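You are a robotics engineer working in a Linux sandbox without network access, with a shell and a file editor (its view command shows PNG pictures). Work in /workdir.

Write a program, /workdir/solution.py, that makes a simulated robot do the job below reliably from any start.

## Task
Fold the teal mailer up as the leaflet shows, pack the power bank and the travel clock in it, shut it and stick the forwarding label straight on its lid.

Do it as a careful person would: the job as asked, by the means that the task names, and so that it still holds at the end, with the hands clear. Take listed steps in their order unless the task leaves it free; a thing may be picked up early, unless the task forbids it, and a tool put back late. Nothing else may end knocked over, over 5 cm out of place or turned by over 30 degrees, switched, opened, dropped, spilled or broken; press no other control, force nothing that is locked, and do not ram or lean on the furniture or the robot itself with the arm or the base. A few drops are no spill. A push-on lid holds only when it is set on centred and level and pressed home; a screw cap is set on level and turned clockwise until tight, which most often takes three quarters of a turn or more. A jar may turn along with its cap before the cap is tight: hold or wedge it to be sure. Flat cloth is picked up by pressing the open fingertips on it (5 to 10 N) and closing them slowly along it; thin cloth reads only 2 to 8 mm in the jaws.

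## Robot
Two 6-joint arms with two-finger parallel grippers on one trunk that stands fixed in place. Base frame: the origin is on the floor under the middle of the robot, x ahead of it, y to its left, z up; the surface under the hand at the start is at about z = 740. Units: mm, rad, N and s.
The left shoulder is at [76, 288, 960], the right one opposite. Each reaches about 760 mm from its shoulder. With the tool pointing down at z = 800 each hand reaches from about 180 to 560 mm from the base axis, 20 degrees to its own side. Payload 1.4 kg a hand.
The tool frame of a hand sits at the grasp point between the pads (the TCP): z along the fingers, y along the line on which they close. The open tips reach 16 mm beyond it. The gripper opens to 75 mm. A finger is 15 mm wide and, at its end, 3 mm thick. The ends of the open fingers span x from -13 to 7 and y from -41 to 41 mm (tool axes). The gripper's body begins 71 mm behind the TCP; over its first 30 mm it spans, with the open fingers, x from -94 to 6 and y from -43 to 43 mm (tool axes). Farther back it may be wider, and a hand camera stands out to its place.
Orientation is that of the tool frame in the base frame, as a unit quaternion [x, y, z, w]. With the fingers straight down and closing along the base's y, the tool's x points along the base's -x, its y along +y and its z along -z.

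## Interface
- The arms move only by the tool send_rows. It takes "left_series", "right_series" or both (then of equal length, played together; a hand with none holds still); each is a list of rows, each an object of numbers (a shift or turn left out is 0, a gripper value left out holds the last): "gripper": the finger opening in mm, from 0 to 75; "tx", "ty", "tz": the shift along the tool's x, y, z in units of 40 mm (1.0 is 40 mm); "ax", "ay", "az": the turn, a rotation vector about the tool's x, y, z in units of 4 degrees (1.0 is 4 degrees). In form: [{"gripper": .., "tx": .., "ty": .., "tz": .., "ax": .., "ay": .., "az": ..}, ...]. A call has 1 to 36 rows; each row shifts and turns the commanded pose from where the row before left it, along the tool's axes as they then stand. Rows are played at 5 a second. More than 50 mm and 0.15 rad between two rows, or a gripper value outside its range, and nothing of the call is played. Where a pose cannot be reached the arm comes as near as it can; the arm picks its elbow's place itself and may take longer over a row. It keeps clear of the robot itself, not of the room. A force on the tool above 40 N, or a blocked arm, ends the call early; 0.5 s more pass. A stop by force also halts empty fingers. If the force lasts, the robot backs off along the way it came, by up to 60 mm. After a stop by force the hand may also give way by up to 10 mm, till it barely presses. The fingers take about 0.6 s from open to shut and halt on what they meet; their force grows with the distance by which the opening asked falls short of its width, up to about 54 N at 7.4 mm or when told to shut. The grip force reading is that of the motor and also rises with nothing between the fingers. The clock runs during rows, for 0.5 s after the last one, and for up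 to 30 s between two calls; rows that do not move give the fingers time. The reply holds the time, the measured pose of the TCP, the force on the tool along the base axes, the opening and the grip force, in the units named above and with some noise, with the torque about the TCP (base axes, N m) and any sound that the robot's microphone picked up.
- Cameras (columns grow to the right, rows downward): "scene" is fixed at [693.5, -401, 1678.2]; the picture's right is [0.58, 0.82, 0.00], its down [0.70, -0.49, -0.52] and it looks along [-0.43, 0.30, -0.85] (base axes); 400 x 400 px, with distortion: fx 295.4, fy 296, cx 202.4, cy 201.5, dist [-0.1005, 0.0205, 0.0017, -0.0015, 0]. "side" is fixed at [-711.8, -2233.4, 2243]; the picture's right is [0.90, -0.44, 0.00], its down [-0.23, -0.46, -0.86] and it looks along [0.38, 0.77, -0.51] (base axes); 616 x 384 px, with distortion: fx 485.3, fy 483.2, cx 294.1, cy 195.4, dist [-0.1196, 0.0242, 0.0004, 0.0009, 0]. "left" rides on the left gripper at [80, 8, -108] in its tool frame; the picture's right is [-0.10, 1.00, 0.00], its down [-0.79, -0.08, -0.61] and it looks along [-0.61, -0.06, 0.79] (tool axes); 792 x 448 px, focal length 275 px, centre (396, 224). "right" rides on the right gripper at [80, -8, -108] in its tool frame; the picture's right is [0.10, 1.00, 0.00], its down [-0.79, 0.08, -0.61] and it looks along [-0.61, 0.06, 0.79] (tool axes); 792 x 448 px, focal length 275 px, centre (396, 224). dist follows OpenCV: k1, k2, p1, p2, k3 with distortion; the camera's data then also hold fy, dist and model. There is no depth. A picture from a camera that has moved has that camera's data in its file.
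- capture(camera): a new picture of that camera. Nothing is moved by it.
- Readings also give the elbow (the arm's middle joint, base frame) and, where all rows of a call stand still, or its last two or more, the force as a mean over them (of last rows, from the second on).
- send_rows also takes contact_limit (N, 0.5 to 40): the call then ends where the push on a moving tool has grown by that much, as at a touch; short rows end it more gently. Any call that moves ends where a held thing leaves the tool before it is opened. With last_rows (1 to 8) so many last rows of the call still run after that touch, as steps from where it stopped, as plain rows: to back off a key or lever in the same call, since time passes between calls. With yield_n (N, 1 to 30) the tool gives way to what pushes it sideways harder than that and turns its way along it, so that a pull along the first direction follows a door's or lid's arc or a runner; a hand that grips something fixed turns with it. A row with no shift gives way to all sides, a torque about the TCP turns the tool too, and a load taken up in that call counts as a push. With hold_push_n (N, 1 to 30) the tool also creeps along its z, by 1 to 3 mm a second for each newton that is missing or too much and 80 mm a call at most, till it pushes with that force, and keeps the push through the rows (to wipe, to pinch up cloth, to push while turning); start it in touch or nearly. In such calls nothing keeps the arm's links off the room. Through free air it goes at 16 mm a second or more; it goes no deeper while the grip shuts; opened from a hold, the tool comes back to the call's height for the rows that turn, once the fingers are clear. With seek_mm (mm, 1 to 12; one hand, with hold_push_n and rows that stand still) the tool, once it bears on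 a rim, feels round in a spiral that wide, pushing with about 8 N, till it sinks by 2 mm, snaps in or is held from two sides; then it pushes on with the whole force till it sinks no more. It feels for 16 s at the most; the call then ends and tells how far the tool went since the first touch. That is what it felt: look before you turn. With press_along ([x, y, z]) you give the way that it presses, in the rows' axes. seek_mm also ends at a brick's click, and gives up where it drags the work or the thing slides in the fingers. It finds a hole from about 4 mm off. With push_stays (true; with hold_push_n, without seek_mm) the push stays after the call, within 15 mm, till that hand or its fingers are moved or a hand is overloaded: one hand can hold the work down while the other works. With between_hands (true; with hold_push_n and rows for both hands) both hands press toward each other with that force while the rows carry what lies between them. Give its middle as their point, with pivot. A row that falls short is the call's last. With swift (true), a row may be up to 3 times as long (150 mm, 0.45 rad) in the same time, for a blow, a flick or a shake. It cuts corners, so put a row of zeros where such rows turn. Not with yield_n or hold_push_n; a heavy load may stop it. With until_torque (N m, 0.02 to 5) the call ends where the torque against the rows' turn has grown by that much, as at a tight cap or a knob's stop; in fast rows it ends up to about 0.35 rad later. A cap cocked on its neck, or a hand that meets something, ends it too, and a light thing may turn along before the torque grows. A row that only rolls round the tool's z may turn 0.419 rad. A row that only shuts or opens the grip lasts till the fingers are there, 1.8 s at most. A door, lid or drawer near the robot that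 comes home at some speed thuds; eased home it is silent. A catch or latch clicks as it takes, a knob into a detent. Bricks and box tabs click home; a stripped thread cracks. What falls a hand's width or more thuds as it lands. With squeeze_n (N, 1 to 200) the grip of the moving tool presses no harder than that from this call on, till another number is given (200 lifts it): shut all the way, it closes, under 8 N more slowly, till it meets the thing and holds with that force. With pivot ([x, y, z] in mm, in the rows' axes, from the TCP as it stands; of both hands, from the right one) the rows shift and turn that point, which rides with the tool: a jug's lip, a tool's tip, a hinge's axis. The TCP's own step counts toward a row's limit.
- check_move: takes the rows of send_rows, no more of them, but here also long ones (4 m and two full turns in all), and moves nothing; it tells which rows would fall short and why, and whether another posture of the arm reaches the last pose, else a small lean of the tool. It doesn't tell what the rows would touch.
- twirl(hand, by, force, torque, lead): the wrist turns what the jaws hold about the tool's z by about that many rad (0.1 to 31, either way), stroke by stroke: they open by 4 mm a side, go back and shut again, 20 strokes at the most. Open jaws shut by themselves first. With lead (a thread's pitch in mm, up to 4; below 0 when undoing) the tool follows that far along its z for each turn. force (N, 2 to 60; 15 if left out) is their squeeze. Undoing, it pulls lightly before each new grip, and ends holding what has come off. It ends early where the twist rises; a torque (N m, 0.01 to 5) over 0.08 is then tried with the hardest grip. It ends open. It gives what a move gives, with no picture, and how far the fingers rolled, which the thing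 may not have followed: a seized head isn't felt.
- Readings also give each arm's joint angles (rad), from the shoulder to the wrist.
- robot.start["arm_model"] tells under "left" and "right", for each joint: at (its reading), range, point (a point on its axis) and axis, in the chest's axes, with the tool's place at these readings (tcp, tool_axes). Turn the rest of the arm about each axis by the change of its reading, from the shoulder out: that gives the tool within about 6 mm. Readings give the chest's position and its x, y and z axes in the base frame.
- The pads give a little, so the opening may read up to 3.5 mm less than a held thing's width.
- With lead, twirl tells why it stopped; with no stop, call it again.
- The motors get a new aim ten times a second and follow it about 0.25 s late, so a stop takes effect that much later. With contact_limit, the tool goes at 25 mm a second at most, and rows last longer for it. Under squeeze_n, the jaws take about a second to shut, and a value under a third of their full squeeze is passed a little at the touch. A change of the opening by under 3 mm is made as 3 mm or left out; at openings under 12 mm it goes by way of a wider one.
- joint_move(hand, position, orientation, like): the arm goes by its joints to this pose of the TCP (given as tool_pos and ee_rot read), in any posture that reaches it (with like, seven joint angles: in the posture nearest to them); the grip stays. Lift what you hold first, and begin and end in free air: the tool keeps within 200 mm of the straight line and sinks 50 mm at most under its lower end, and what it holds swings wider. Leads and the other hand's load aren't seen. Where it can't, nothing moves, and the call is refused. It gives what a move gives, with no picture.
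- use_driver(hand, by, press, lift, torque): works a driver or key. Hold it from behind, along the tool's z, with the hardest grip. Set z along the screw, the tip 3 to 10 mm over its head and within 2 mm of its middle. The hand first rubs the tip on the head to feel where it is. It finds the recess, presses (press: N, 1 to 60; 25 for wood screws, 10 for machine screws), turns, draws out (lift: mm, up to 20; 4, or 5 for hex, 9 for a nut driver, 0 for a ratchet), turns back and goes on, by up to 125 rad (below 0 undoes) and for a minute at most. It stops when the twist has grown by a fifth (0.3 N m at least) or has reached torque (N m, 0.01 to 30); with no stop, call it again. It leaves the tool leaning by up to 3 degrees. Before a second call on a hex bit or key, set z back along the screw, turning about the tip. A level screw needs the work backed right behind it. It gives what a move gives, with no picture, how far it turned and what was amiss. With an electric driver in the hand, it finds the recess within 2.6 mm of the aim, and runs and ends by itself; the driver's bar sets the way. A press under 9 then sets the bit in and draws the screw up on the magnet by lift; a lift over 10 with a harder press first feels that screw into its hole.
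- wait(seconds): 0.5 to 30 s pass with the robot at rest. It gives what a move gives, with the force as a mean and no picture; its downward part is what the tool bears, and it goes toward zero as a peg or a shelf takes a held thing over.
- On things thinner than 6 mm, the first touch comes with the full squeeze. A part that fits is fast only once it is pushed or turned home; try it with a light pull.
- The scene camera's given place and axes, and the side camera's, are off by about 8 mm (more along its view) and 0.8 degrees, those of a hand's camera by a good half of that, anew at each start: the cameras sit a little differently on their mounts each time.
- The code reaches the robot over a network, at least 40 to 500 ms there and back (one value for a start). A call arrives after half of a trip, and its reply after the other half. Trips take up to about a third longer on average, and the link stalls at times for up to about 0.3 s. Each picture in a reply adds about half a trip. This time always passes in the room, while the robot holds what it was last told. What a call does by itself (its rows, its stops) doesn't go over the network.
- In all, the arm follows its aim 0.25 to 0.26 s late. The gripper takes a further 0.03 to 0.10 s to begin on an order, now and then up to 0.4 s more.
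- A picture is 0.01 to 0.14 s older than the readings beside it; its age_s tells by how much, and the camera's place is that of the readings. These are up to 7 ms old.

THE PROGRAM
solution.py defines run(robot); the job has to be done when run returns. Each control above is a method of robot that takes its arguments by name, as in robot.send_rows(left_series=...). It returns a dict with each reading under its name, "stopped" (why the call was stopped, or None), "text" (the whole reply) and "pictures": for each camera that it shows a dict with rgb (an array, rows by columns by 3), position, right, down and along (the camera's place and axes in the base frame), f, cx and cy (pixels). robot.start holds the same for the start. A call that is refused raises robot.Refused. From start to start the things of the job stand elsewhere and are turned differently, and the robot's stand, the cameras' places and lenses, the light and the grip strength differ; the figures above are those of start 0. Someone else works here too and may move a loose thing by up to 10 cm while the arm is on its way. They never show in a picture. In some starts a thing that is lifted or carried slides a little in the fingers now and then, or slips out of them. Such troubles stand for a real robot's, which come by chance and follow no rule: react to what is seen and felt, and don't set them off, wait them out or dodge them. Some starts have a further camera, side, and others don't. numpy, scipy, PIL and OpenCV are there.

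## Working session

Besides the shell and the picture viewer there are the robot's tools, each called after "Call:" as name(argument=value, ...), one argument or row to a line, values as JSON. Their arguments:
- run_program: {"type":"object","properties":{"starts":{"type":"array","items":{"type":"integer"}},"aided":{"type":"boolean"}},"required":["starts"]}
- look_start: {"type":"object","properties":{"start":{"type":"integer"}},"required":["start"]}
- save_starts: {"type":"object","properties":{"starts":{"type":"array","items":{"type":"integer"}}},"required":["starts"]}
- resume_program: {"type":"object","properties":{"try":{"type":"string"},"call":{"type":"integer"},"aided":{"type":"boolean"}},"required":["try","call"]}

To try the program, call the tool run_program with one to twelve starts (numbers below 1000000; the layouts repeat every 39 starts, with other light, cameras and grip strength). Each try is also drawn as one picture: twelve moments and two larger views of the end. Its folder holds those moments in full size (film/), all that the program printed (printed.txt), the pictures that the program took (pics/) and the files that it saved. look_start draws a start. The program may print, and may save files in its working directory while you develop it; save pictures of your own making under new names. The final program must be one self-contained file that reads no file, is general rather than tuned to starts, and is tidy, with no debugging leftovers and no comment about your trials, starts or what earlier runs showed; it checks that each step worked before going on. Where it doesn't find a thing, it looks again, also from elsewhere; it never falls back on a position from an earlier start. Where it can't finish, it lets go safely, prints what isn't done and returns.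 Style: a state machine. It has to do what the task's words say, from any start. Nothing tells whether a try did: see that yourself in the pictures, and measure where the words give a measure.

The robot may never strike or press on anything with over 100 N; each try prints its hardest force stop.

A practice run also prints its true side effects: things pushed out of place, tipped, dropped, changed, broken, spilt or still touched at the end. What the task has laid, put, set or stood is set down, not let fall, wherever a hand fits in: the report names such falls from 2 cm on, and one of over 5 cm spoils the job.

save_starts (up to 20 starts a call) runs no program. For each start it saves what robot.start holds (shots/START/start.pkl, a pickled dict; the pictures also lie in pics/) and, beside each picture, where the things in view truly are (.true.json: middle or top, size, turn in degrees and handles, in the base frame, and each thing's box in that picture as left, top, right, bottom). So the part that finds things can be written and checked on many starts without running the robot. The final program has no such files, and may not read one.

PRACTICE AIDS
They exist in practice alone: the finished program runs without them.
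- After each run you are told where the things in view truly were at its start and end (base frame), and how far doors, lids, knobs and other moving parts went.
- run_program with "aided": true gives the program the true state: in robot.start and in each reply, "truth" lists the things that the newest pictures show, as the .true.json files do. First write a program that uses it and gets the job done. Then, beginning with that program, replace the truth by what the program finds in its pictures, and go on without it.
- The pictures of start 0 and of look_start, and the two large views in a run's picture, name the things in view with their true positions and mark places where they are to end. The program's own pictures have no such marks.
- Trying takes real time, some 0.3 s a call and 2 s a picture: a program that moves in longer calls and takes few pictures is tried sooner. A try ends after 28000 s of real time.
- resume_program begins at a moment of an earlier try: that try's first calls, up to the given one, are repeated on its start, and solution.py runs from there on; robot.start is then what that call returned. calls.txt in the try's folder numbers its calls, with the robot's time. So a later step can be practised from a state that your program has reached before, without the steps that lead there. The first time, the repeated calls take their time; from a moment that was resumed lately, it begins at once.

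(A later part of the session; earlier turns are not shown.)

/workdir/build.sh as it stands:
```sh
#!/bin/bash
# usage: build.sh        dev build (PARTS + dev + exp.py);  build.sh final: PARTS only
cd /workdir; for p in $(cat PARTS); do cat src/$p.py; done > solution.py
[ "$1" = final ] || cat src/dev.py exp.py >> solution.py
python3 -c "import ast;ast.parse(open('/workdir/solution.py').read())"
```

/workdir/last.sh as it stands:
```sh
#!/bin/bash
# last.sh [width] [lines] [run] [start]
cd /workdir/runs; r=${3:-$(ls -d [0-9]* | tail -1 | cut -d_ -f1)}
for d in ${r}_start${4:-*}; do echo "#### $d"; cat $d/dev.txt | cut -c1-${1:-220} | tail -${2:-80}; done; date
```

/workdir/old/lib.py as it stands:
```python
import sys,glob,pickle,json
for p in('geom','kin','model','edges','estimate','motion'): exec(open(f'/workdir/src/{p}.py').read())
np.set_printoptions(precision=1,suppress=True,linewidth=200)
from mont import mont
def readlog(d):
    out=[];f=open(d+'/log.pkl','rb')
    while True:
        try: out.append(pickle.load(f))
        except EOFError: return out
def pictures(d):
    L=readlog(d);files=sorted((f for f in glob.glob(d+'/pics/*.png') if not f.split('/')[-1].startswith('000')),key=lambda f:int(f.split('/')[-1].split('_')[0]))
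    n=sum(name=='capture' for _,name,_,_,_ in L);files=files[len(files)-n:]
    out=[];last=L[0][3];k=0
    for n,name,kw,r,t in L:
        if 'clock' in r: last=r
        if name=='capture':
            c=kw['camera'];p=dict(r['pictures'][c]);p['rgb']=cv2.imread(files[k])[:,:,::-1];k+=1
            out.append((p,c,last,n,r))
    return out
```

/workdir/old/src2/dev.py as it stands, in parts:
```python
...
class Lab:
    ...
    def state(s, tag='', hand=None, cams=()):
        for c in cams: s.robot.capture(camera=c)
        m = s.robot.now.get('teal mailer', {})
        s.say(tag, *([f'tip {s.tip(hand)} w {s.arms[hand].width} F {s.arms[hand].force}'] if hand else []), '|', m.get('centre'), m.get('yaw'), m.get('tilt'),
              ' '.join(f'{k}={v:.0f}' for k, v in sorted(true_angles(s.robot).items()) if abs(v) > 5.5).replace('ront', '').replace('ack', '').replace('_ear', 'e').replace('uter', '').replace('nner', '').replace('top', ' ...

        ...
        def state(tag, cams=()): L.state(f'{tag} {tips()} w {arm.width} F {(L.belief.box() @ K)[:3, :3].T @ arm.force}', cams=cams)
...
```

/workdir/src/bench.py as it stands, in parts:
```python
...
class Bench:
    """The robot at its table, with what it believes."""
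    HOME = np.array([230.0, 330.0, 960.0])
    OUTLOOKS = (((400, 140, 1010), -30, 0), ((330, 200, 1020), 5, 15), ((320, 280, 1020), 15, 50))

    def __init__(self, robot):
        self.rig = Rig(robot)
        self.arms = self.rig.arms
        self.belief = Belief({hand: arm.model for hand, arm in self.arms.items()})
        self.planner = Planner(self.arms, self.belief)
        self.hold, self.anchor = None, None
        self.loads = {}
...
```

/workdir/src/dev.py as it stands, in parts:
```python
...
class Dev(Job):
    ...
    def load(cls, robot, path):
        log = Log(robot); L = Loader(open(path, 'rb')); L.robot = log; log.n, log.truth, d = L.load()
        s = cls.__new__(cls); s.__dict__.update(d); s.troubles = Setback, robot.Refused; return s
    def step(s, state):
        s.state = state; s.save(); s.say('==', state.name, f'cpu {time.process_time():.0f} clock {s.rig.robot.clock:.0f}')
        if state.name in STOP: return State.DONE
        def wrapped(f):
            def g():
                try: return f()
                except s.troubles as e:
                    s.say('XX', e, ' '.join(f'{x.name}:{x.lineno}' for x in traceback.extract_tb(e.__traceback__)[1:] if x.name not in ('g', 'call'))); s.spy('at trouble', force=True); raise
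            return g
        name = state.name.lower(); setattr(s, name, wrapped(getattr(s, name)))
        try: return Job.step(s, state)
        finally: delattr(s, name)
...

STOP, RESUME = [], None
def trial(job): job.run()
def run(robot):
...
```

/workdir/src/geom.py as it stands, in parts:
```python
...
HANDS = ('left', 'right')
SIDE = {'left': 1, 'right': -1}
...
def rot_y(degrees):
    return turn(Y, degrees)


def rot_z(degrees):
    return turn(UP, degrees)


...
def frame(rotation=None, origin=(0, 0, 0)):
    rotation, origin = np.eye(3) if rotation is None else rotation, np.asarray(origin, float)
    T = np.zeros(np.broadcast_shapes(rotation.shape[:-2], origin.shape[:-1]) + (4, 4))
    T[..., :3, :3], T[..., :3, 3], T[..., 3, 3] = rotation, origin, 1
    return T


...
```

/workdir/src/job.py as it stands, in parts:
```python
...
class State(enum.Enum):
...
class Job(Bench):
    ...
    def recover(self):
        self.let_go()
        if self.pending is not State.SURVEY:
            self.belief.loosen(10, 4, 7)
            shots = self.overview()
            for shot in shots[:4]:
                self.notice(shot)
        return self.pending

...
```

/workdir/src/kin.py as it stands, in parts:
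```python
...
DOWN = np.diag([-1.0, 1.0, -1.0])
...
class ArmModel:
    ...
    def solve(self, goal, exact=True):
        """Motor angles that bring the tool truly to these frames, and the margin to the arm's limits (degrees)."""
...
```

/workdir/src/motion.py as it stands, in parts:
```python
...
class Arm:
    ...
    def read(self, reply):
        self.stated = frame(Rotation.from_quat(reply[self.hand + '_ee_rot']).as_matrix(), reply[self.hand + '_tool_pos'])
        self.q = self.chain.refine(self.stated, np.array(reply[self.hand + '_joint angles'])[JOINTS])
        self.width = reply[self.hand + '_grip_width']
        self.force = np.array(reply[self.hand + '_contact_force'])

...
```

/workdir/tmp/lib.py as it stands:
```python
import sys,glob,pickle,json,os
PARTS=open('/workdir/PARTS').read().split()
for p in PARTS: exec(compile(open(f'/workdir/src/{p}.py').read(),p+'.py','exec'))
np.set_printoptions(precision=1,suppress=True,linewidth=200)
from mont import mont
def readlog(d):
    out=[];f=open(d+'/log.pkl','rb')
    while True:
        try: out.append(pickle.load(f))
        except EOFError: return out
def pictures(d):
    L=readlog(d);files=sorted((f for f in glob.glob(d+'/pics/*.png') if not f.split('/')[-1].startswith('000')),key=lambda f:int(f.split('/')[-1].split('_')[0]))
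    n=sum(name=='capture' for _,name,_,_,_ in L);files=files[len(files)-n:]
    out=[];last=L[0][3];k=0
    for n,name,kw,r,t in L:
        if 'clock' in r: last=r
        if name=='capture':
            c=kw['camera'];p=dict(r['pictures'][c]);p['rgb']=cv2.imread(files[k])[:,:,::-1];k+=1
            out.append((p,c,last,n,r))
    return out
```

Call:
run_program(
  starts=[0,8],
  aided=true,
)

```text
start 0: the program ran to its end; ended at 13 s after 16 calls; force stops 0; side effects: none; picture: runs/094_start0/film.png
truly, at the start (base frame, mm): teal mailer middle [290.0, 27.0, 741.0], turned -71.0 degrees; power bank middle [243.0, -371.0, 748.0], turned -86.0 degrees; teal mailer inside top [294.0, 28.0, 743.0], turned -71.0 degrees; travel clock middle [377.0, -241.0, 749.0], turned -43.0 degrees; forwarding label middle [371.0, 370.0, 815.0], turned -119.0 degrees; teal mailer back wall middle [374.0, 56.0, 741.0], turned to -0.0 degrees (shut 90.0, open 0.0); teal mailer right inner wall middle [352.0, -152.0, 741.0], turned to 0.0 degrees (shut 90.0, open 0.0); teal mailer left back ear middle [336.0, 159.0, 741.0], turned to 0.0 degrees (shut 90.0, open 0.0); teal mailer right wall top middle [341.0, -119.0, 741.0], turned to -0.0 degrees (shut 90.0, open 0.0); teal mailer left outer wall middle [251.0, 140.0, 741.0], turned to -0.0 degrees (shut 90.0, open 0.0); teal mailer right outer wall middle [330.0, -87.0, 741.0], turned to -0.0 degrees (shut 90.0, open 0.0); teal mailer left wall top middle [240.0, 173.0, 741.0], turned to -0.0 degrees (shut 90.0, open 0.0); teal mailer lid middle [455.0, 84.0, 741.0], turned to 0.0 degrees (shut 90.0, open 0.0); teal mailer right front ear middle [244.0, -105.0, 741.0], turned to -0.0 degrees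 (shut 90.0, open 0.0); teal mailer left lid wing middle [423.0, 179.0, 741.0], turned to 0.0 degrees (shut 90.0, open 0.0); teal mailer front wall middle [207.0, -2.0, 741.0], turned to 0.0 degrees (shut 90.0, open 0.0)
truly, at the end (base frame, mm): teal mailer middle [290.0, 27.0, 741.0], turned -71.0 degrees; power bank middle [243.0, -371.0, 748.0], turned -86.0 degrees; teal mailer inside top [294.0, 28.0, 743.0], turned -71.0 degrees; travel clock middle [377.0, -241.0, 749.0], turned -43.0 degrees; forwarding label middle [371.0, 370.0, 815.0], turned -119.0 degrees; teal mailer left inner wall middle [228.0, 206.0, 741.0], turned to 0.0 degrees (shut 90.0, open 0.0); label feeder middle [413.0, 347.0, 777.0], turned -119.0 degrees; teal mailer left wall top middle [240.0, 173.0, 741.0], turned to -0.0 degrees (shut 90.0, open 0.0); teal mailer left outer wall middle [251.0, 140.0, 741.0], turned to -0.0 degrees (shut 90.0, open 0.0); teal mailer left back ear middle [336.0, 159.0, 741.0], turned to 0.0 degrees (shut 90.0, open 0.0); teal mailer right inner wall middle [352.0, -152.0, 741.0], turned to 0.0 degrees (shut 90.0, open 0.0); teal mailer right front ear middle [244.0, -105.0, 741.0], turned to -0.0 degrees (shut 90.0, open 0.0); teal mailer left front ear middle [172.0, 102.0, 741.0], turned to -0.0 degrees (shut 90.0, open 0.0); teal mailer right wall top middle [341.0, -119.0, 741.0], turned to -0.0 degrees (shut 90.0, open 0.0); teal mailer left lid wing middle [423.0, 179.0, 741.0], turned to 0.0 degrees (shut 90.0, open 0.0); teal mailer right outer wall middle [330.0, -87.0, 741.0], turned to -0.0 degrees (shut 90.0, open 0.0)
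truly, parts that move: teal mailer back wall turns from 90 (shut) to 0 (open) degrees: -0 at the start, -0 to -0 on the way, -0 at the end; teal mailer right inner wall turns from 90 (shut) to 0 (open) degrees: 0 at the start, 0 to 0 on the way, 0 at the end; teal mailer left back ear turns from 90 (shut) to 0 (open) degrees: 0 at the start, 0 to 0 on the way, 0 at the end; teal mailer right wall top turns from 90 (shut) to 0 (open) degrees: -0 at the start, -0 to -0 on the way, -0 at the end; teal mailer left outer wall turns from 90 (shut) to 0 (open) degrees: -0 at the start, -0 to -0 on the way, -0 at the end; teal mailer right outer wall turns from 90 (shut) to 0 (open) degrees: -0 at the start, -0 to -0 on the way, -0 at the end; teal mailer left wall top turns from 90 (shut) to 0 (open) degrees: -0 at the start, -0 to -0 on the way, -0 at the end; teal mailer lid turns from 90 (shut) to 0 (open) degrees: 0 at the start, 0 to 0 on the way, 0 at the end
While finding the things: the left arm cannot reach that far.
While finding the things: the left arm cannot reach that far.
While finding the things: the left arm cannot reach that far.
While finding the things: the left arm cannot reach that far.
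While finding the things: the left arm cannot reach that far.
While finding the things: the left arm cannot reach that far.
While finding the things: the left arm cannot reach that far.
While finding the things: the left arm cannot reach that far.
While finding the things: the left arm cannot reach that far.
While finding the things: the left arm cannot reach that far.
While finding the things: the left arm cannot reach that far.
While finding the things: the left arm cannot reach that far.
While finding the things: the left arm cannot reach that far.
While finding the things: the left arm cannot reach that far.
Not done: finding the things, raising a front ear, raising the front wall, folding the front wall, folding the back wall, folding the ears, rolling in the sides, packing the power bank and the travel clock, folding the tuck flap, folding the wings, shutting the lid, sticking on the label

start 8: the program ran to its end; ended at 11 s after 16 calls; force stops 0; side effects: none; picture: runs/094_start8/film.png
truly, at the start (base frame, mm): teal mailer middle [458.0, 80.0, 741.0], turned 45.0 degrees; power bank middle [518.0, -213.0, 748.0], turned 36.0 degrees; teal mailer inside top [456.0, 83.0, 743.0], turned 45.0 degrees; travel clock middle [386.0, -248.0, 749.0], turned -105.0 degrees; forwarding label middle [404.0, 456.0, 815.0], turned -69.0 degrees; teal mailer left lid wing middle [264.0, 131.0, 741.0], turned to 0.0 degrees (shut 90.0, open 0.0); teal mailer lid middle [334.0, 203.0, 741.0], turned to 0.0 degrees (shut 90.0, open 0.0); teal mailer tuck flap middle [275.0, 261.0, 741.0], turned to 0.0 degrees (shut 90.0, open 0.0); teal mailer left inner wall middle [326.0, -55.0, 741.0], turned to 0.0 degrees (shut 90.0, open 0.0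); teal mailer left back ear middle [319.0, 63.0, 741.0], turned to 0.0 degrees (shut 90.0, open 0.0); teal mailer back wall middle [396.0, 142.0, 741.0], turned to -0.0 degrees (shut 90.0, open 0.0); teal mailer left wall top middle [350.0, -30.0, 741.0], turned to 0.0 degrees (shut 90.0, open 0.0); teal mailer left outer wall middle [374.0, -5.0, 741.0], turned to -0.0 degrees (shut 90.0, open 0.0); teal mailer right lid wing middle [404.0, 274.0, 741.0], turned to 0.0 degrees (shut 90.0, open 0.0); teal mailer left front ear middle [443.0, -59.0, 741.0], turned to -0.0 degrees (shut 90.0, open 0.0); teal mailer right back ear middle [474.0, 219.0, 741.0], turned to -0.0 degrees (shut 90.0, open 0.0)
truly, at the end (base frame, mm): teal mailer middle [458.0, 80.0, 741.0], turned 45.0 degrees; power bank middle [518.0, -213.0, 748.0], turned 36.0 degrees; teal mailer inside top [456.0, 83.0, 743.0], turned 45.0 degrees; travel clock middle [386.0, -248.0, 749.0], turned -105.0 degrees; forwarding label middle [404.0, 456.0, 815.0], turned -69.0 degrees; teal mailer tuck flap middle [275.0, 261.0, 741.0], turned to 0.0 degrees (shut 90.0, open 0.0); teal mailer lid middle [334.0, 203.0, 741.0], turned to 0.0 degrees (shut 90.0, open 0.0); teal mailer right lid wing middle [404.0, 274.0, 741.0], turned to 0.0 degrees (shut 90.0, open 0.0); teal mailer left lid wing middle [264.0, 131.0, 741.0], turned to 0.0 degrees (shut 90.0, open 0.0); label feeder middle [449.0, 473.0, 777.0], turned -69.0 degrees; teal mailer back wall middle [396.0, 142.0, 741.0], turned to -0.0 degrees (shut 90.0, open 0.0); teal mailer right back ear middle [474.0, 219.0, 741.0], turned to -0.0 degrees (shut 90.0, open 0.0); teal mailer left back ear middle [319.0, 63.0, 741.0], turned to 0.0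 degrees (shut 90.0, open 0.0); teal mailer left inner wall middle [326.0, -55.0, 741.0], turned to 0.0 degrees (shut 90.0, open 0.0); teal mailer left wall top middle [350.0, -30.0, 741.0], turned to 0.0 degrees (shut 90.0, open 0.0); teal mailer left front ear middle [443.0, -59.0, 741.0], turned to -0.0 degrees (shut 90.0, open 0.0)
truly, parts that move: teal mailer left lid wing turns from 90 (shut) to 0 (open) degrees: 0 at the start, 0 to 0 on the way, 0 at the end; teal mailer lid turns from 90 (shut) to 0 (open) degrees: 0 at the start, 0 to 0 on the way, 0 at the end; teal mailer tuck flap turns from 90 (shut) to 0 (open) degrees: 0 at the start, 0 to 0 on the way, 0 at the end; teal mailer left inner wall turns from 90 (shut) to 0 (open) degrees: 0 at the start, 0 to 0 on the way, 0 at the end; teal mailer left back ear turns from 90 (shut) to 0 (open) degrees: 0 at the start, 0 to 0 on the way, 0 at the end; teal mailer back wall turns from 90 (shut) to 0 (open) degrees: -0 at the start, -0 to -0 on the way, -0 at the end; teal mailer left wall top turns from 90 (shut) to 0 (open) degrees: 0 at the start, 0 to 0 on the way, 0 at the end; teal mailer left outer wall turns from 90 (shut) to 0 (open) degrees: -0 at the start, -0 to -0 on the way, -0 at the end
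While finding the things: the left arm cannot reach that far.
While finding the things: the left arm cannot reach that far.
While finding the things: the left arm cannot reach that far.
While finding the things: the left arm cannot reach that far.
While finding the things: the left arm cannot reach that far.
While finding the things: the left arm cannot reach that far.
While finding the things: the left arm cannot reach that far.
While finding the things: the left arm cannot reach that far.
While finding the things: the left arm cannot reach that far.
While finding the things: the left arm cannot reach that far.
While finding the things: the left arm cannot reach that far.
While finding the things: the left arm cannot reach that far.
While finding the things: the left arm cannot reach that far.
While finding the things: the left arm cannot reach that far.
Not done: finding the things, raising a front ear, raising the front wall, folding the front wall, folding the back wall, folding the ears, rolling in the sides, packing the power bank and the travel clock, folding the tuck flap, folding the wings, shutting the lid, sticking on the label
```

```bash
cd /workdir; ./last.sh
```

```text
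#### 094_start0
0 == SURVEY cpu 1 clock 0
0 XX the left arm cannot reach that far survey:2118 overview:1856 along:1065 joint_path:983
1   spy at trouble [290.0, 27.0, 741.0] -71.0 0 
1 == RECOVER cpu 1 clock 0
3 == SURVEY cpu 1 clock 8
3 XX the left arm cannot reach that far survey:2118 overview:1856 along:1065 joint_path:983
4   spy at trouble [290.0, 27.0, 741.0] -71.0 0 
4 == RECOVER cpu 1 clock 8
4 == SURVEY cpu 1 clock 8
4 XX the left arm cannot reach that far survey:2118 overview:1856 along:1065 joint_path:983
5   spy at trouble [290.0, 27.0, 741.0] -71.0 0 
5 == RECOVER cpu 1 clock 8
5 == SURVEY cpu 1 clock 8
5 XX the left arm cannot reach that far survey:2118 overview:1856 along:1065 joint_path:983
6   spy at trouble [290.0, 27.0, 741.0] -71.0 0 
6 == RECOVER cpu 1 clock 8
6 == SURVEY cpu 1 clock 8
6 XX the left arm cannot reach that far survey:2118 overview:1856 along:1065 joint_path:983
7   spy at trouble [290.0, 27.0, 741.0] -71.0 0 
7 == RECOVER cpu 1 clock 8
7 == SURVEY cpu 1 clock 8
7 XX the left arm cannot reach that far survey:2118 overview:1856 along:1065 joint_path:983
8   spy at trouble [290.0, 27.0, 741.0] -71.0 0 
8 == RECOVER cpu 1 clock 8
8 == SURVEY cpu 1 clock 8
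8 XX the left arm cannot reach that far survey:2118 overview:1856 along:1065 joint_path:983
9   spy at trouble [290.0, 27.0, 741.0] -71.0 0 
9 == RECOVER cpu 1 clock 8
9 == SURVEY cpu 1 clock 8
9 XX the left arm cannot reach that far survey:2118 overview:1856 along:1065 joint_path:983
10   spy at trouble [290.0, 27.0, 741.0] -71.0 0 
10 == RECOVER cpu 1 clock 8
10 == SURVEY cpu 1 clock 8
10 XX the left arm cannot reach that far survey:2118 overview:1856 along:1065 joint_path:983
11   spy at trouble [290.0, 27.0, 741.0] -71.0 0 
11 == RECOVER cpu 1 clock 8
11 == SURVEY cpu 1 clock 8
11 XX the left arm cannot reach that far survey:2118 overview:1856 along:1065 joint_path:983
12   spy at trouble [290.0, 27.0, 741.0] -71.0 0 
12 == RECOVER cpu 1 clock 8
12 == SURVEY cpu 1 clock 8
12 XX the left arm cannot reach that far survey:2118 overview:1856 along:1065 joint_path:983
13   spy at trouble [290.0, 27.0, 741.0] -71.0 0 
13 == RECOVER cpu 1 clock 8
13 == SURVEY cpu 1 clock 8
13 XX the left arm cannot reach that far survey:2118 overview:1856 along:1065 joint_path:983
14   spy at trouble [290.0, 27.0, 741.0] -71.0 0 
14 == RECOVER cpu 1 clock 8
14 == SURVEY cpu 1 clock 8
14 XX the left arm cannot reach that far survey:2118 overview:1856 along:1065 joint_path:983
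15   spy at trouble [290.0, 27.0, 741.0] -71.0 0 
15 == RECOVER cpu 1 clock 8
15 == SURVEY cpu 1 clock 8
15 XX the left arm cannot reach that far survey:2118 overview:1856 along:1065 joint_path:983
16   spy at trouble [290.0, 27.0, 741.0] -71.0 0 
16 == RECOVER cpu 1 clock 8
16 == SURVEY cpu 1 clock 8
16 == GIVE_UP cpu 1 clock 8
16 end cpu 1 clock 8
#### 094_start8
0 == SURVEY cpu 1 clock 0
0 XX the left arm cannot reach that far survey:2118 overview:1856 along:1065 joint_path:983
1   spy at trouble [458.0, 80.0, 741.0] 45.0 0 
1 == RECOVER cpu 1 clock 0
3 == SURVEY cpu 1 clock 8
3 XX the left arm cannot reach that far survey:2118 overview:1856 along:1065 joint_path:983
4   spy at trouble [458.0, 80.0, 741.0] 45.0 0 
4 == RECOVER cpu 1 clock 8
4 == SURVEY cpu 1 clock 8
4 XX the left arm cannot reach that far survey:2118 overview:1856 along:1065 joint_path:983
5   spy at trouble [458.0, 80.0, 741.0] 45.0 0 
5 == RECOVER cpu 1 clock 8
5 == SURVEY cpu 1 clock 8
5 XX the left arm cannot reach that far survey:2118 overview:1856 along:1065 joint_path:983
6   spy at trouble [458.0, 80.0, 741.0] 45.0 0 
6 == RECOVER cpu 1 clock 8
6 == SURVEY cpu 1 clock 8
6 XX the left arm cannot reach that far survey:2118 overview:1856 along:1065 joint_path:983
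7   spy at trouble [458.0, 80.0, 741.0] 45.0 0 
7 == RECOVER cpu 1 clock 8
7 == SURVEY cpu 1 clock 8
7 XX the left arm cannot reach that far survey:2118 overview:1856 along:1065 joint_path:983
8   spy at trouble [458.0, 80.0, 741.0] 45.0 0 
8 == RECOVER cpu 1 clock 8
8 == SURVEY cpu 1 clock 8
8 XX the left arm cannot reach that far survey:2118 overview:1856 along:1065 joint_path:983
9   spy at trouble [458.0, 80.0, 741.0] 45.0 0 
9 == RECOVER cpu 1 clock 8
9 == SURVEY cpu 1 clock 8
9 XX the left arm cannot reach that far survey:2118 overview:1856 along:1065 joint_path:983
10   spy at trouble [458.0, 80.0, 741.0] 45.0 0 
10 == RECOVER cpu 1 clock 8
10 == SURVEY cpu 1 clock 8
10 XX the left arm cannot reach that far survey:2118 overview:1856 along:1065 joint_path:983
11   spy at trouble [458.0, 80.0, 741.0] 45.0 0 
11 == RECOVER cpu 1 clock 8
11 == SURVEY cpu 1 clock 8
11 XX the left arm cannot reach that far survey:2118 overview:1856 along:1065 joint_path:983
12   spy at trouble [458.0, 80.0, 741.0] 45.0 0 
12 == RECOVER cpu 1 clock 8
12 == SURVEY cpu 2 clock 8
12 XX the left arm cannot reach that far survey:2118 overview:1856 along:1065 joint_path:983
13   spy at trouble [458.0, 80.0, 741.0] 45.0 0 
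13 == RECOVER cpu 2 clock 8
13 == SURVEY cpu 2 clock 8
13 XX the left arm cannot reach that far survey:2118 overview:1856 along:1065 joint_path:983
14   spy at trouble [458.0, 80.0, 741.0] 45.0 0 
14 == RECOVER cpu 2 clock 8
14 == SURVEY cpu 2 clock 8
14 XX the left arm cannot reach that far survey:2118 overview:1856 along:1065 joint_path:983
15   spy at trouble [458.0, 80.0, 741.0] 45.0 0 
15 == RECOVER cpu 2 clock 8
15 == SURVEY cpu 2 clock 8
15 XX the left arm cannot reach that far survey:2118 overview:1856 along:1065 joint_path:983
16   spy at trouble [458.0, 80.0, 741.0] 45.0 0 
16 == RECOVER cpu 2 clock 8
16 == SURVEY cpu 2 clock 8
16 == GIVE_UP cpu 2 clock 8
16 end cpu 2 clock 8
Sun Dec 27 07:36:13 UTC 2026
```

```bash
cd /workdir/tmp; cat > m5.py <<'E'
from lay import *
for pitch in (-30,-20,0,15):
  for yaw in (0,45):
    print(pitch,yaw,[(x,y,z,int(A['left'].model.solve(frame(rot_z(yaw)@rot_y(-pitch)@DOWN,(x,y,z)))[1])) for x,y,z in ((400,140,1010),(350,160,980),(320,170,970),(300,200,1000),(330,200,1020),(320,280,1020),(330,260,970))])
print(np.degrees(A['left'].chain.limits))
E
python3 m5.py; python3 - <<'E'
import pickle,numpy as np
P=np.array([[*pickle.load(open(f'/workdir/shots/{s}/start.pkl','rb'))['left_tool_pos'],*pickle.load(open(f'/workdir/shots/{s}/start.pkl','rb'))['right_tool_pos'],*pickle.load(open(f'/workdir/shots/{s}/start.pkl','rb'))['chest position']] for s in range(39)])
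print(P.min(0),P.max(0))
E
```

```text
-30 0 [(400, 140, 1010, -24), (350, 160, 980, -25), (320, 170, 970, -15), (300, 200, 1000, -18), (330, 200, 1020, -28), (320, 280, 1020, -25), (330, 260, 970, -15)]
-30 45 [(400, 140, 1010, -21), (350, 160, 980, -4), (320, 170, 970, 0), (300, 200, 1000, -5), (330, 200, 1020, -12), (320, 280, 1020, -16), (330, 260, 970, -5)]
-20 0 [(400, 140, 1010, -29), (350, 160, 980, -13), (320, 170, 970, -6), (300, 200, 1000, -10), (330, 200, 1020, -18), (320, 280, 1020, -16), (330, 260, 970, -5)]
-20 45 [(400, 140, 1010, -14), (350, 160, 980, 1), (320, 170, 970, 5), (300, 200, 1000, 0), (330, 200, 1020, -7), (320, 280, 1020, -10), (330, 260, 970, 1)]
0 0 [(400, 140, 1010, -6), (350, 160, 980, 8), (320, 170, 970, 13), (300, 200, 1000, 7), (330, 200, 1020, 1), (320, 280, 1020, 2), (330, 260, 970, 13)]
0 45 [(400, 140, 1010, -2), (350, 160, 980, 10), (320, 170, 970, 13), (300, 200, 1000, 7), (330, 200, 1020, 2), (320, 280, 1020, 2), (330, 260, 970, 14)]
15 0 [(400, 140, 1010, 14), (350, 160, 980, 24), (320, 170, 970, 27), (300, 200, 1000, 20), (330, 200, 1020, 16), (320, 280, 1020, 17), (330, 260, 970, 28)]
15 45 [(400, 140, 1010, 4), (350, 160, 980, 15), (320, 170, 970, 18), (300, 200, 1000, 12), (330, 200, 1020, 8), (320, 280, 1020, 11), (330, 260, 970, 22)]
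[[-148.  173.]
 [ -88.  118.]
 [   2.  175.]
 [ -88.   88.]
 [   2.  178.]
 [-118.  118.]]
[ 2.514e+02  3.700e+01  9.517e+02  2.178e+02 -5.810e+02  9.533e+02
 -2.000e-01 -2.000e-01  9.598e+02] [3.7400e+02 4.4730e+02 1.0102e+03 3.7550e+02 1.3400e+01 1.0242e+03
 2.0000e-01 2.0000e-01 9.6020e+02]
```

```bash
cd /workdir; python3 - <<'E'
s=open('src/bench.py').read()
s=s.replace("OUTLOOKS = (((400, 140, 1010), -30, 0), ((330, 200, 1020), 5, 15), ((320, 280, 1020), 15, 50))","OUTLOOKS = (((320, 230, 990), 10, 65), ((300, 170, 980), 0, -5), ((330, 260, 975), 0, -60))")
open('src/bench.py','w').write(s)
s=open('src/job.py').read()
s=s.replace("for shot in shots[:4]:","for shot in shots[2:]:")
open('src/job.py','w').write(s)
s=open('src/dev.py').read()
s=s.replace("        if state.name in STOP: return State.DONE\n","        if state.name in STOP or s.visits[State.RECOVER] >= PATIENCE and state is State.RECOVER: return State.DONE\n").replace("STOP, RESUME = [], None","STOP, RESUME, PATIENCE = [], None, 0")
s=s.replace("def trial(job)","def print(*a, file=None, **k):\n    if file: __import__('builtins').print(*a, file=file, **k)\ndef trial(job)")
open('src/dev.py','w').write(s)
E
cd tmp; cat > m5.py <<'E'
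from lay import *
for h in HANDS:
  for p,pitch,yaw in Bench.OUTLOOKS: print(A[h].model.solve(frame(rot_z(SIDE[h]*yaw)@rot_y(-pitch)@DOWN,np.multiply(p,(1,SIDE[h],1))))[1])
E
python3 m5.py; cd ..; ./build.sh
```

```text
11.123469118672485
11.472270634878782
12.972628552692893
11.108869611721287
11.455735678904897
12.959561254243658
```

Call:
run_program(
  starts=[0],
  aided=true,
)

```text
start 0: the program ran to its end; ended at 104 s after 34 calls; force stops 0; side effects: none; picture: runs/095_start0/film.png
truly, at the start (base frame, mm): teal mailer middle [290.0, 27.0, 741.0], turned -71.0 degrees; power bank middle [243.0, -371.0, 748.0], turned -86.0 degrees; teal mailer inside top [294.0, 28.0, 743.0], turned -71.0 degrees; travel clock middle [377.0, -241.0, 749.0], turned -43.0 degrees; forwarding label middle [371.0, 370.0, 815.0], turned -119.0 degrees; teal mailer back wall middle [374.0, 56.0, 741.0], turned to -0.0 degrees (shut 90.0, open 0.0); teal mailer right inner wall middle [352.0, -152.0, 741.0], turned to 0.0 degrees (shut 90.0, open 0.0); teal mailer left back ear middle [336.0, 159.0, 741.0], turned to 0.0 degrees (shut 90.0, open 0.0); teal mailer right wall top middle [341.0, -119.0, 741.0], turned to -0.0 degrees (shut 90.0, open 0.0); teal mailer left outer wall middle [251.0, 140.0, 741.0], turned to -0.0 degrees (shut 90.0, open 0.0); teal mailer right outer wall middle [330.0, -87.0, 741.0], turned to -0.0 degrees (shut 90.0, open 0.0); teal mailer left wall top middle [240.0, 173.0, 741.0], turned to -0.0 degrees (shut 90.0, open 0.0); teal mailer lid middle [455.0, 84.0, 741.0], turned to 0.0 degrees (shut 90.0, open 0.0); teal mailer right front ear middle [244.0, -105.0, 741.0], turned to -0.0 degrees (shut 90.0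, open 0.0); teal mailer left lid wing middle [423.0, 179.0, 741.0], turned to 0.0 degrees (shut 90.0, open 0.0); teal mailer front wall middle [207.0, -2.0, 741.0], turned to 0.0 degrees (shut 90.0, open 0.0)
truly, at the end (base frame, mm): teal mailer middle [290.0, 27.0, 741.0], turned -71.0 degrees; power bank middle [243.0, -371.0, 748.0], turned -86.0 degrees; teal mailer inside top [294.0, 28.0, 743.0], turned -71.0 degrees; travel clock middle [377.0, -241.0, 749.0], turned -43.0 degrees; forwarding label middle [371.0, 370.0, 815.0], turned -119.0 degrees; teal mailer back wall middle [374.0, 56.0, 741.0], turned to -0.0 degrees (shut 90.0, open 0.0); teal mailer left back ear middle [336.0, 159.0, 741.0], turned to 0.0 degrees (shut 90.0, open 0.0); teal mailer left outer wall middle [251.0, 140.0, 741.0], turned to -0.0 degrees (shut 90.0, open 0.0); teal mailer left wall top middle [240.0, 173.0, 741.0], turned to -0.0 degrees (shut 90.0, open 0.0); teal mailer lid middle [455.0, 84.0, 741.0], turned to 0.0 degrees (shut 90.0, open 0.0); teal mailer left lid wing middle [423.0, 179.0, 741.0], turned to 0.0 degrees (shut 90.0, open 0.0); teal mailer front wall middle [207.0, -2.0, 741.0], turned to 0.0 degrees (shut 90.0, open 0.0); teal mailer left front ear middle [172.0, 102.0, 741.0], turned to -0.0 degrees (shut 90.0, open 0.0); teal mailer left inner wall middle [228.0, 206.0, 741.0], turned to 0.0 degrees (shut 90.0, open 0.0); teal mailer right back ear middle [408.0, -49.0, 741.0], turned to -0.0 degrees (shut 90.0, open 0.0); teal mailer right outer wall middle [330.0, -87.0, 741.0], turned to -0.0 degrees (shut 90.0, open 0.0)
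truly, parts that move: teal mailer back wall turns from 90 (shut) to 0 (open) degrees: -0 at the start, -0 to -0 on the way, -0 at the end; teal mailer right inner wall turns from 90 (shut) to 0 (open) degrees: 0 at the start, 0 to 0 on the way, 0 at the end; teal mailer left back ear turns from 90 (shut) to 0 (open) degrees: 0 at the start, 0 to 0 on the way, 0 at the end; teal mailer right wall top turns from 90 (shut) to 0 (open) degrees: -0 at the start, -0 to -0 on the way, -0 at the end; teal mailer left outer wall turns from 90 (shut) to 0 (open) degrees: -0 at the start, -0 to -0 on the way, -0 at the end; teal mailer right outer wall turns from 90 (shut) to 0 (open) degrees: -0 at the start, -0 to -0 on the way, -0 at the end; teal mailer left wall top turns from 90 (shut) to 0 (open) degrees: -0 at the start, -0 to -0 on the way, -0 at the end; teal mailer lid turns from 90 (shut) to 0 (open) degrees: 0 at the start, 0 to 0 on the way, 0 at the end
```

```bash
cd /workdir; ./last.sh
```

```text
#### 095_start0
0 == SURVEY cpu 1 clock 0
9   look l 297 0.97 [289.8  38.3 -72.6] d[-0. 11. -2.]
9   look r 329 0.88 [287.2  32.4 -73.1] d[-3.  5. -2.]
9   look l 120 0.99 [286.9  30.3 -72.9] d[-3.  3. -2.]
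9   look r 40 0.96 [287.2  25.  -72.5] d[-3. -2. -1.]
9   look l 305 0.98 [286.1  25.3 -72.3] d[-4. -2. -1.]
9   look r 281 0.93 [287.3  21.5 -72.1] d[-3. -6. -1.]
9   thing power bank [ 233.5 -374.1] 92 [243.0, -371.0, 748.0] -86.0
9   thing travel clock [ 369.1 -245.8] 135 [377.0, -241.0, 749.0] -43.0
9   thing forwarding label [374.8 360.1] 150 [371.0, 370.0, 815.0] -119.0
9   ground 168.0 -600.0
12   look l 125 0.96 [284.5  24.  -71.6] d[-5. -3. -1.]
15   look l 226 0.93 [284.8  22.5 -71.6] d[-5. -5. -1.]
17   look l 216 0.95 [285.7  22.5 -71.7] d[-4. -5. -1.]
20   look l 121 0.98 [285.6  22.6 -71.7] d[-4. -4. -1.]
23   look l 166 0.98 [284.9  22.8 -71.7] d[-5. -4. -1.]
26   look r 188 0.97 [285.4  22.3 -71.7] d[-5. -5. -1.]
28   look r 222 0.94 [284.1  21.1 -71.9] d[-6. -6. -1.]
30   look r 140 0.97 [284.2  20.6 -71.9] d[-6. -6. -1.]
32   look r 244 0.96 [283.5  20.8 -72. ] d[-7. -6. -1.]
34   look r 224 0.88 [283.6  21.6 -72. ] d[-6. -5. -1.]
34   thing power bank [ 230.9 -373.5] 92 [243.0, -371.0, 748.0] -86.0
34   thing travel clock [ 366.4 -245. ] 135 [377.0, -241.0, 749.0] -43.0
34   thing forwarding label [370.5 361.2] 150 [371.0, 370.0, 815.0] -119.0
34   ground 150.0 -780.0
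34 == RAISE_EAR cpu 11 clock 103
Traceback (most recent call last):
  File "solution.py", line 2407, in run
    trial(job); job.say('end', f'cpu {time.process_time():.0f} clock {job.rig.robot.clock:.0f}')
  File "solution.py", line 2403, in trial
    def trial(job): job.run()
  File "solution.py", line 2071, in run
    self.state = self.step(self.state)
  File "solution.py", line 2362, in step
    try: return Job.step(s, state)
  File "solution.py", line 2080, in step
    return getattr(self, state.name.lower())()
  File "solution.py", line 2357, in g
    try: return f()
  File "solution.py", line 2170, in raise_ear
    stroke = self.stage(RAISE_EAR, FLOOR_DRAG)
  File "solution.py", line 2105, in stage
    self.park(item)
AttributeError: 'Dev' object has no attribute 'park'. Did you mean: 'parked'?

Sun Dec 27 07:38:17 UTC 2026
```

```bash
cd /workdir; ls; wc -l src/*.py; cat build.sh; cat exp.py; cat src/dev.py
```

```text
PARTS
brief.sh
build.sh
dry.py
exp.py
last.sh
old
pics
pics.py
runs
shots
solution.py
src
start0
tmp
   218 src/bench.py
    55 src/body.py
   112 src/dev.py
    97 src/edges.py
   226 src/estimate.py
   153 src/geom.py
   264 src/job.py
   141 src/kin.py
   150 src/model.py
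   160 src/motion.py
   309 src/plan.py
    51 src/repertoire.py
   112 src/sight.py
   360 src/strokes.py
  2408 total
#!/bin/bash
# usage: build.sh        dev build (PARTS + dev + exp.py);  build.sh final: PARTS only
cd /workdir; for p in $(cat PARTS); do cat src/$p.py; done > solution.py
[ "$1" = final ] || cat src/dev.py exp.py >> solution.py
python3 -c "import ast;ast.parse(open('/workdir/solution.py').read())"
STOP = ['FOLD_BACK']


import pickle, time, sys, os, warnings, traceback
np.set_printoptions(precision=1, suppress=True, linewidth=200)
DEV = open('dev.txt', 'w')
G = globals()

class Log:
    def __init__(s, robot, n=0):
        s.robot = robot; s.start = robot.start; s.Refused = robot.Refused; s.n = n; s.truth = {}
        s.f = open('log.pkl', 'wb'); s.dump('start', {}, robot.start)
    def dump(s, name, kw, r):
        r = dict(r); r['pictures'] = {c: {k: v for k, v in p.items() if k != 'rgb'} for c, p in r.get('pictures', {}).items()}
        s.now = {t['name']: t for t in r.get('truth', [])}; s.truth.update(s.now); s.clock = r.get('clock', getattr(s, 'clock', 0))
        pickle.dump((s.n, name, kw, r, time.time()), s.f); s.f.flush()
        for l in r.get('text', '').split('\n'):
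            if 'short' in l or 'stopped' in l or 'hear' in l or 'left the' in l: print('   !!', s.n, l[:150], file=DEV, flush=True)
    def __getattr__(s, name):
        def call(**kw):
            s.n += 1
            r = getattr(s.robot, name)(**kw); s.dump(name, kw, r); return r
        return call

SHORT = {'teal mailer ' + k: v for k, v in {'front wall': 'front', 'back wall': 'back', 'lid': 'lid', 'tuck flap': 'tuck', **{f'{a} {b}': c + d for a, d in (('left', 'L'), ('right', 'R')) for b, c in (('front ear', 'front_ear'), ('back ear', 'back_ear'), ('lid wing', 'wing'), ('outer wall', 'outer'), ('wall top', 'top'), ('inner wall', 'inner'))}}.items()}
def brief(k): return k.replace('ront', '').replace('ack', '').replace('_ear', 'e').replace('uter', '').replace('nner', '').replace('top', 't').replace('ing', '')
def true_angles(log): return {SHORT[n]: t['now'] for n, t in log.now.items() if n in SHORT}
def registry():
    out = {}
    def walk(key, v):
        if isinstance(v, Family): out.setdefault(key, v)
        elif isinstance(v, Fold): walk(key + ('w',), v.works)
        elif isinstance(v, list): [walk(key + (i,), x) for i, x in enumerate(v)]
        elif isinstance(v, dict): [walk(key + (i,), x) for i, x in v.items()]
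    for k, v in list(G.items()):
        if k.isupper() and k != 'G': walk((k,), v)
    return out
class Saver(pickle.Pickler):
    def persistent_id(s, o):
        if isinstance(o, Family): return next((('f', k) for k, v in registry().items() if v is o), ('none',))
        if isinstance(o, Log): return ('robot',)
        if isinstance(o, type) and G.get(o.__name__) is o: return ('g', o.__name__)
class Loader(pickle.Unpickler):
    def persistent_load(s, p): return registry()[p[1]] if p[0] == 'f' else G[p[1]] if p[0] == 'g' else s.robot if p[0] == 'robot' else None
def text(st): return st.hand[0] + ' ' + ' '.join(f'{k}={v[0]:.0f}' for k, v in st.values.items()) + f' m={st.margin:.0f}' if st else '-'

class Dev(Job):
    SPY = False
    def say(s, *a): print(s.rig.robot.n, *a, file=DEV, flush=True)
    def save(s, name=None):
        log = s.rig.robot; d = {k: v for k, v in s.__dict__.items() if k != 'troubles'}
        Saver(open(f'ck_{name or log.n}.pkl', 'wb')).dump((log.n, log.truth, d))
    @classmethod
    def load(cls, robot, path):
        log = Log(robot); L = Loader(open(path, 'rb')); L.robot = log; log.n, log.truth, d = L.load()
        s = cls.__new__(cls); s.__dict__.update(d); s.troubles = Setback, robot.Refused; return s
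    def step(s, state):
        s.state = state; s.save(); s.say('==', state.name, f'cpu {time.process_time():.0f} clock {s.rig.robot.clock:.0f}')
        if state.name in STOP or s.visits[State.RECOVER] >= PATIENCE and state is State.RECOVER: return State.DONE
        def wrapped(f):
            def g():
                try: return f()
                except s.troubles as e:
                    s.say('XX', e, ' '.join(f'{x.name}:{x.lineno}' for x in traceback.extract_tb(e.__traceback__)[1:] if x.name not in ('g', 'call'))); s.spy('at trouble', force=True); raise
            return g
        name = state.name.lower(); setattr(s, name, wrapped(getattr(s, name)))
        try: return Job.step(s, state)
        finally: delattr(s, name)
    def status(s):
        log = s.rig.robot; m = log.now.get('teal mailer'); t = true_angles(log); b = s.belief; out = f'{b.place}'
        if m: out += f" d{np.r_[b.place[:2] - m['centre'][:2], wrap(b.place[2] - m['yaw'])].round()}" + (f" TILT {m['tilt']}" if m['tilt'] > 2 else '')
        for k in BLANK.names:
            done = k[-1] in s.rolled and k[:4] != 'wing' and abs(t.get(k, 90) - 90) < 12 and abs(b.angle(k) - 90) < 12
            if (abs(b.angle(k)) > 5 or abs(t.get(k, 0)) > 5) and not done: out += f' {brief(k)}={b.angle(k):.0f}' + '?' * int(b.doubt(k) > 3) + (f'({t[k]:.0f})' if k in t and abs(t[k] - b.angle(k)) > 3 else '')
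        return out
    def spy(s, tag, hand=None, force=False):
        if (s.SPY or force) and 'truth' in s.rig.robot.start:
            log = s.rig.robot; log.capture(camera='scene'); m = log.now.get('teal mailer', {})
            s.say('  spy', tag, *([apply(inverse(s.belief.box()) @ s.arms[hand].tool, TIP_END), 'w', s.arms[hand].width, 'F', s.belief.box()[:3, :3].T @ s.arms[hand].force] if hand else []), m.get('centre'), m.get('yaw'), m.get('tilt'),
                  ' '.join(f'{brief(k)}={v:.0f}' for k, v in sorted(true_angles(log).items()) if abs(v) > 5.5 and not (k[-1] in s.rolled and k[:4] != 'wing')))
    def learn(s, shots, start=None, reaches=(16, 10, 6)):
        f = s.belief.interpret; keep = []
        s.belief.interpret = lambda *a: keep.append(f(*a)) or keep[0]
        try: ok = Job.learn(s, shots, start, reaches)
        finally: del s.belief.interpret
        a = np.concatenate([e.agreement() for e in keep[0][2]])
        s.say('  look', shots[0].hand[0], len(a), f'{a.mean():.2f}' if len(a) else '', s.status() if ok else 'NO'); return ok
    def choose(s, families, hand):
        st = Job.choose(s, families, hand); s.say(' stroke', text(st)); return st
    def take(s, hold):
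        if not hold.same(s.hold): s.say(' take', text(hold))
        Job.take(s, hold)
    def slide(s, places):
        s.say(' slide', s.belief.place, places[-1]); Job.slide(s, places)
    def leg(s, stroke, name, *a, **k):
        Job.leg(s, stroke, name, *a, **k)
        if name not in ('near', 'leave'): s.spy(name, stroke.hand)
    def follow(s, stroke, name, *a, **k):
        o = Job.follow(s, stroke, name, *a, **k); s.spy(f'{name} o{s.belief.box()[:3, :3].T @ o}', stroke.hand); return o
    def chart(s, shots):
        Job.chart(s, shots); T = s.rig.robot.truth
        for t in s.items + [s.label]: s.say('  thing', t.name, *([] if t.pose is None else [t.pose[:2, 3], round(heading(t.pose[:3, 0]))]), *([T[t.name]['centre'], T[t.name]['yaw']] if t.name in T else []))
        s.say('  ground', s.planner.ground.near, s.planner.ground.right)

STOP, RESUME, PATIENCE = [], None, 0
def print(*a, file=None, **k):
    if file: __import__('builtins').print(*a, file=file, **k)
def trial(job): job.run()
def run(robot):
    try:
        job = Dev.load(robot, RESUME) if RESUME else Dev(Log(robot))
        trial(job); job.say('end', f'cpu {time.process_time():.0f} clock {job.rig.robot.clock:.0f}')
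    except Exception: print(''.join(l for l in traceback.format_exc().splitlines(True) if not l.strip().startswith(('~', '^')))[-1200:], file=DEV, flush=True)
```

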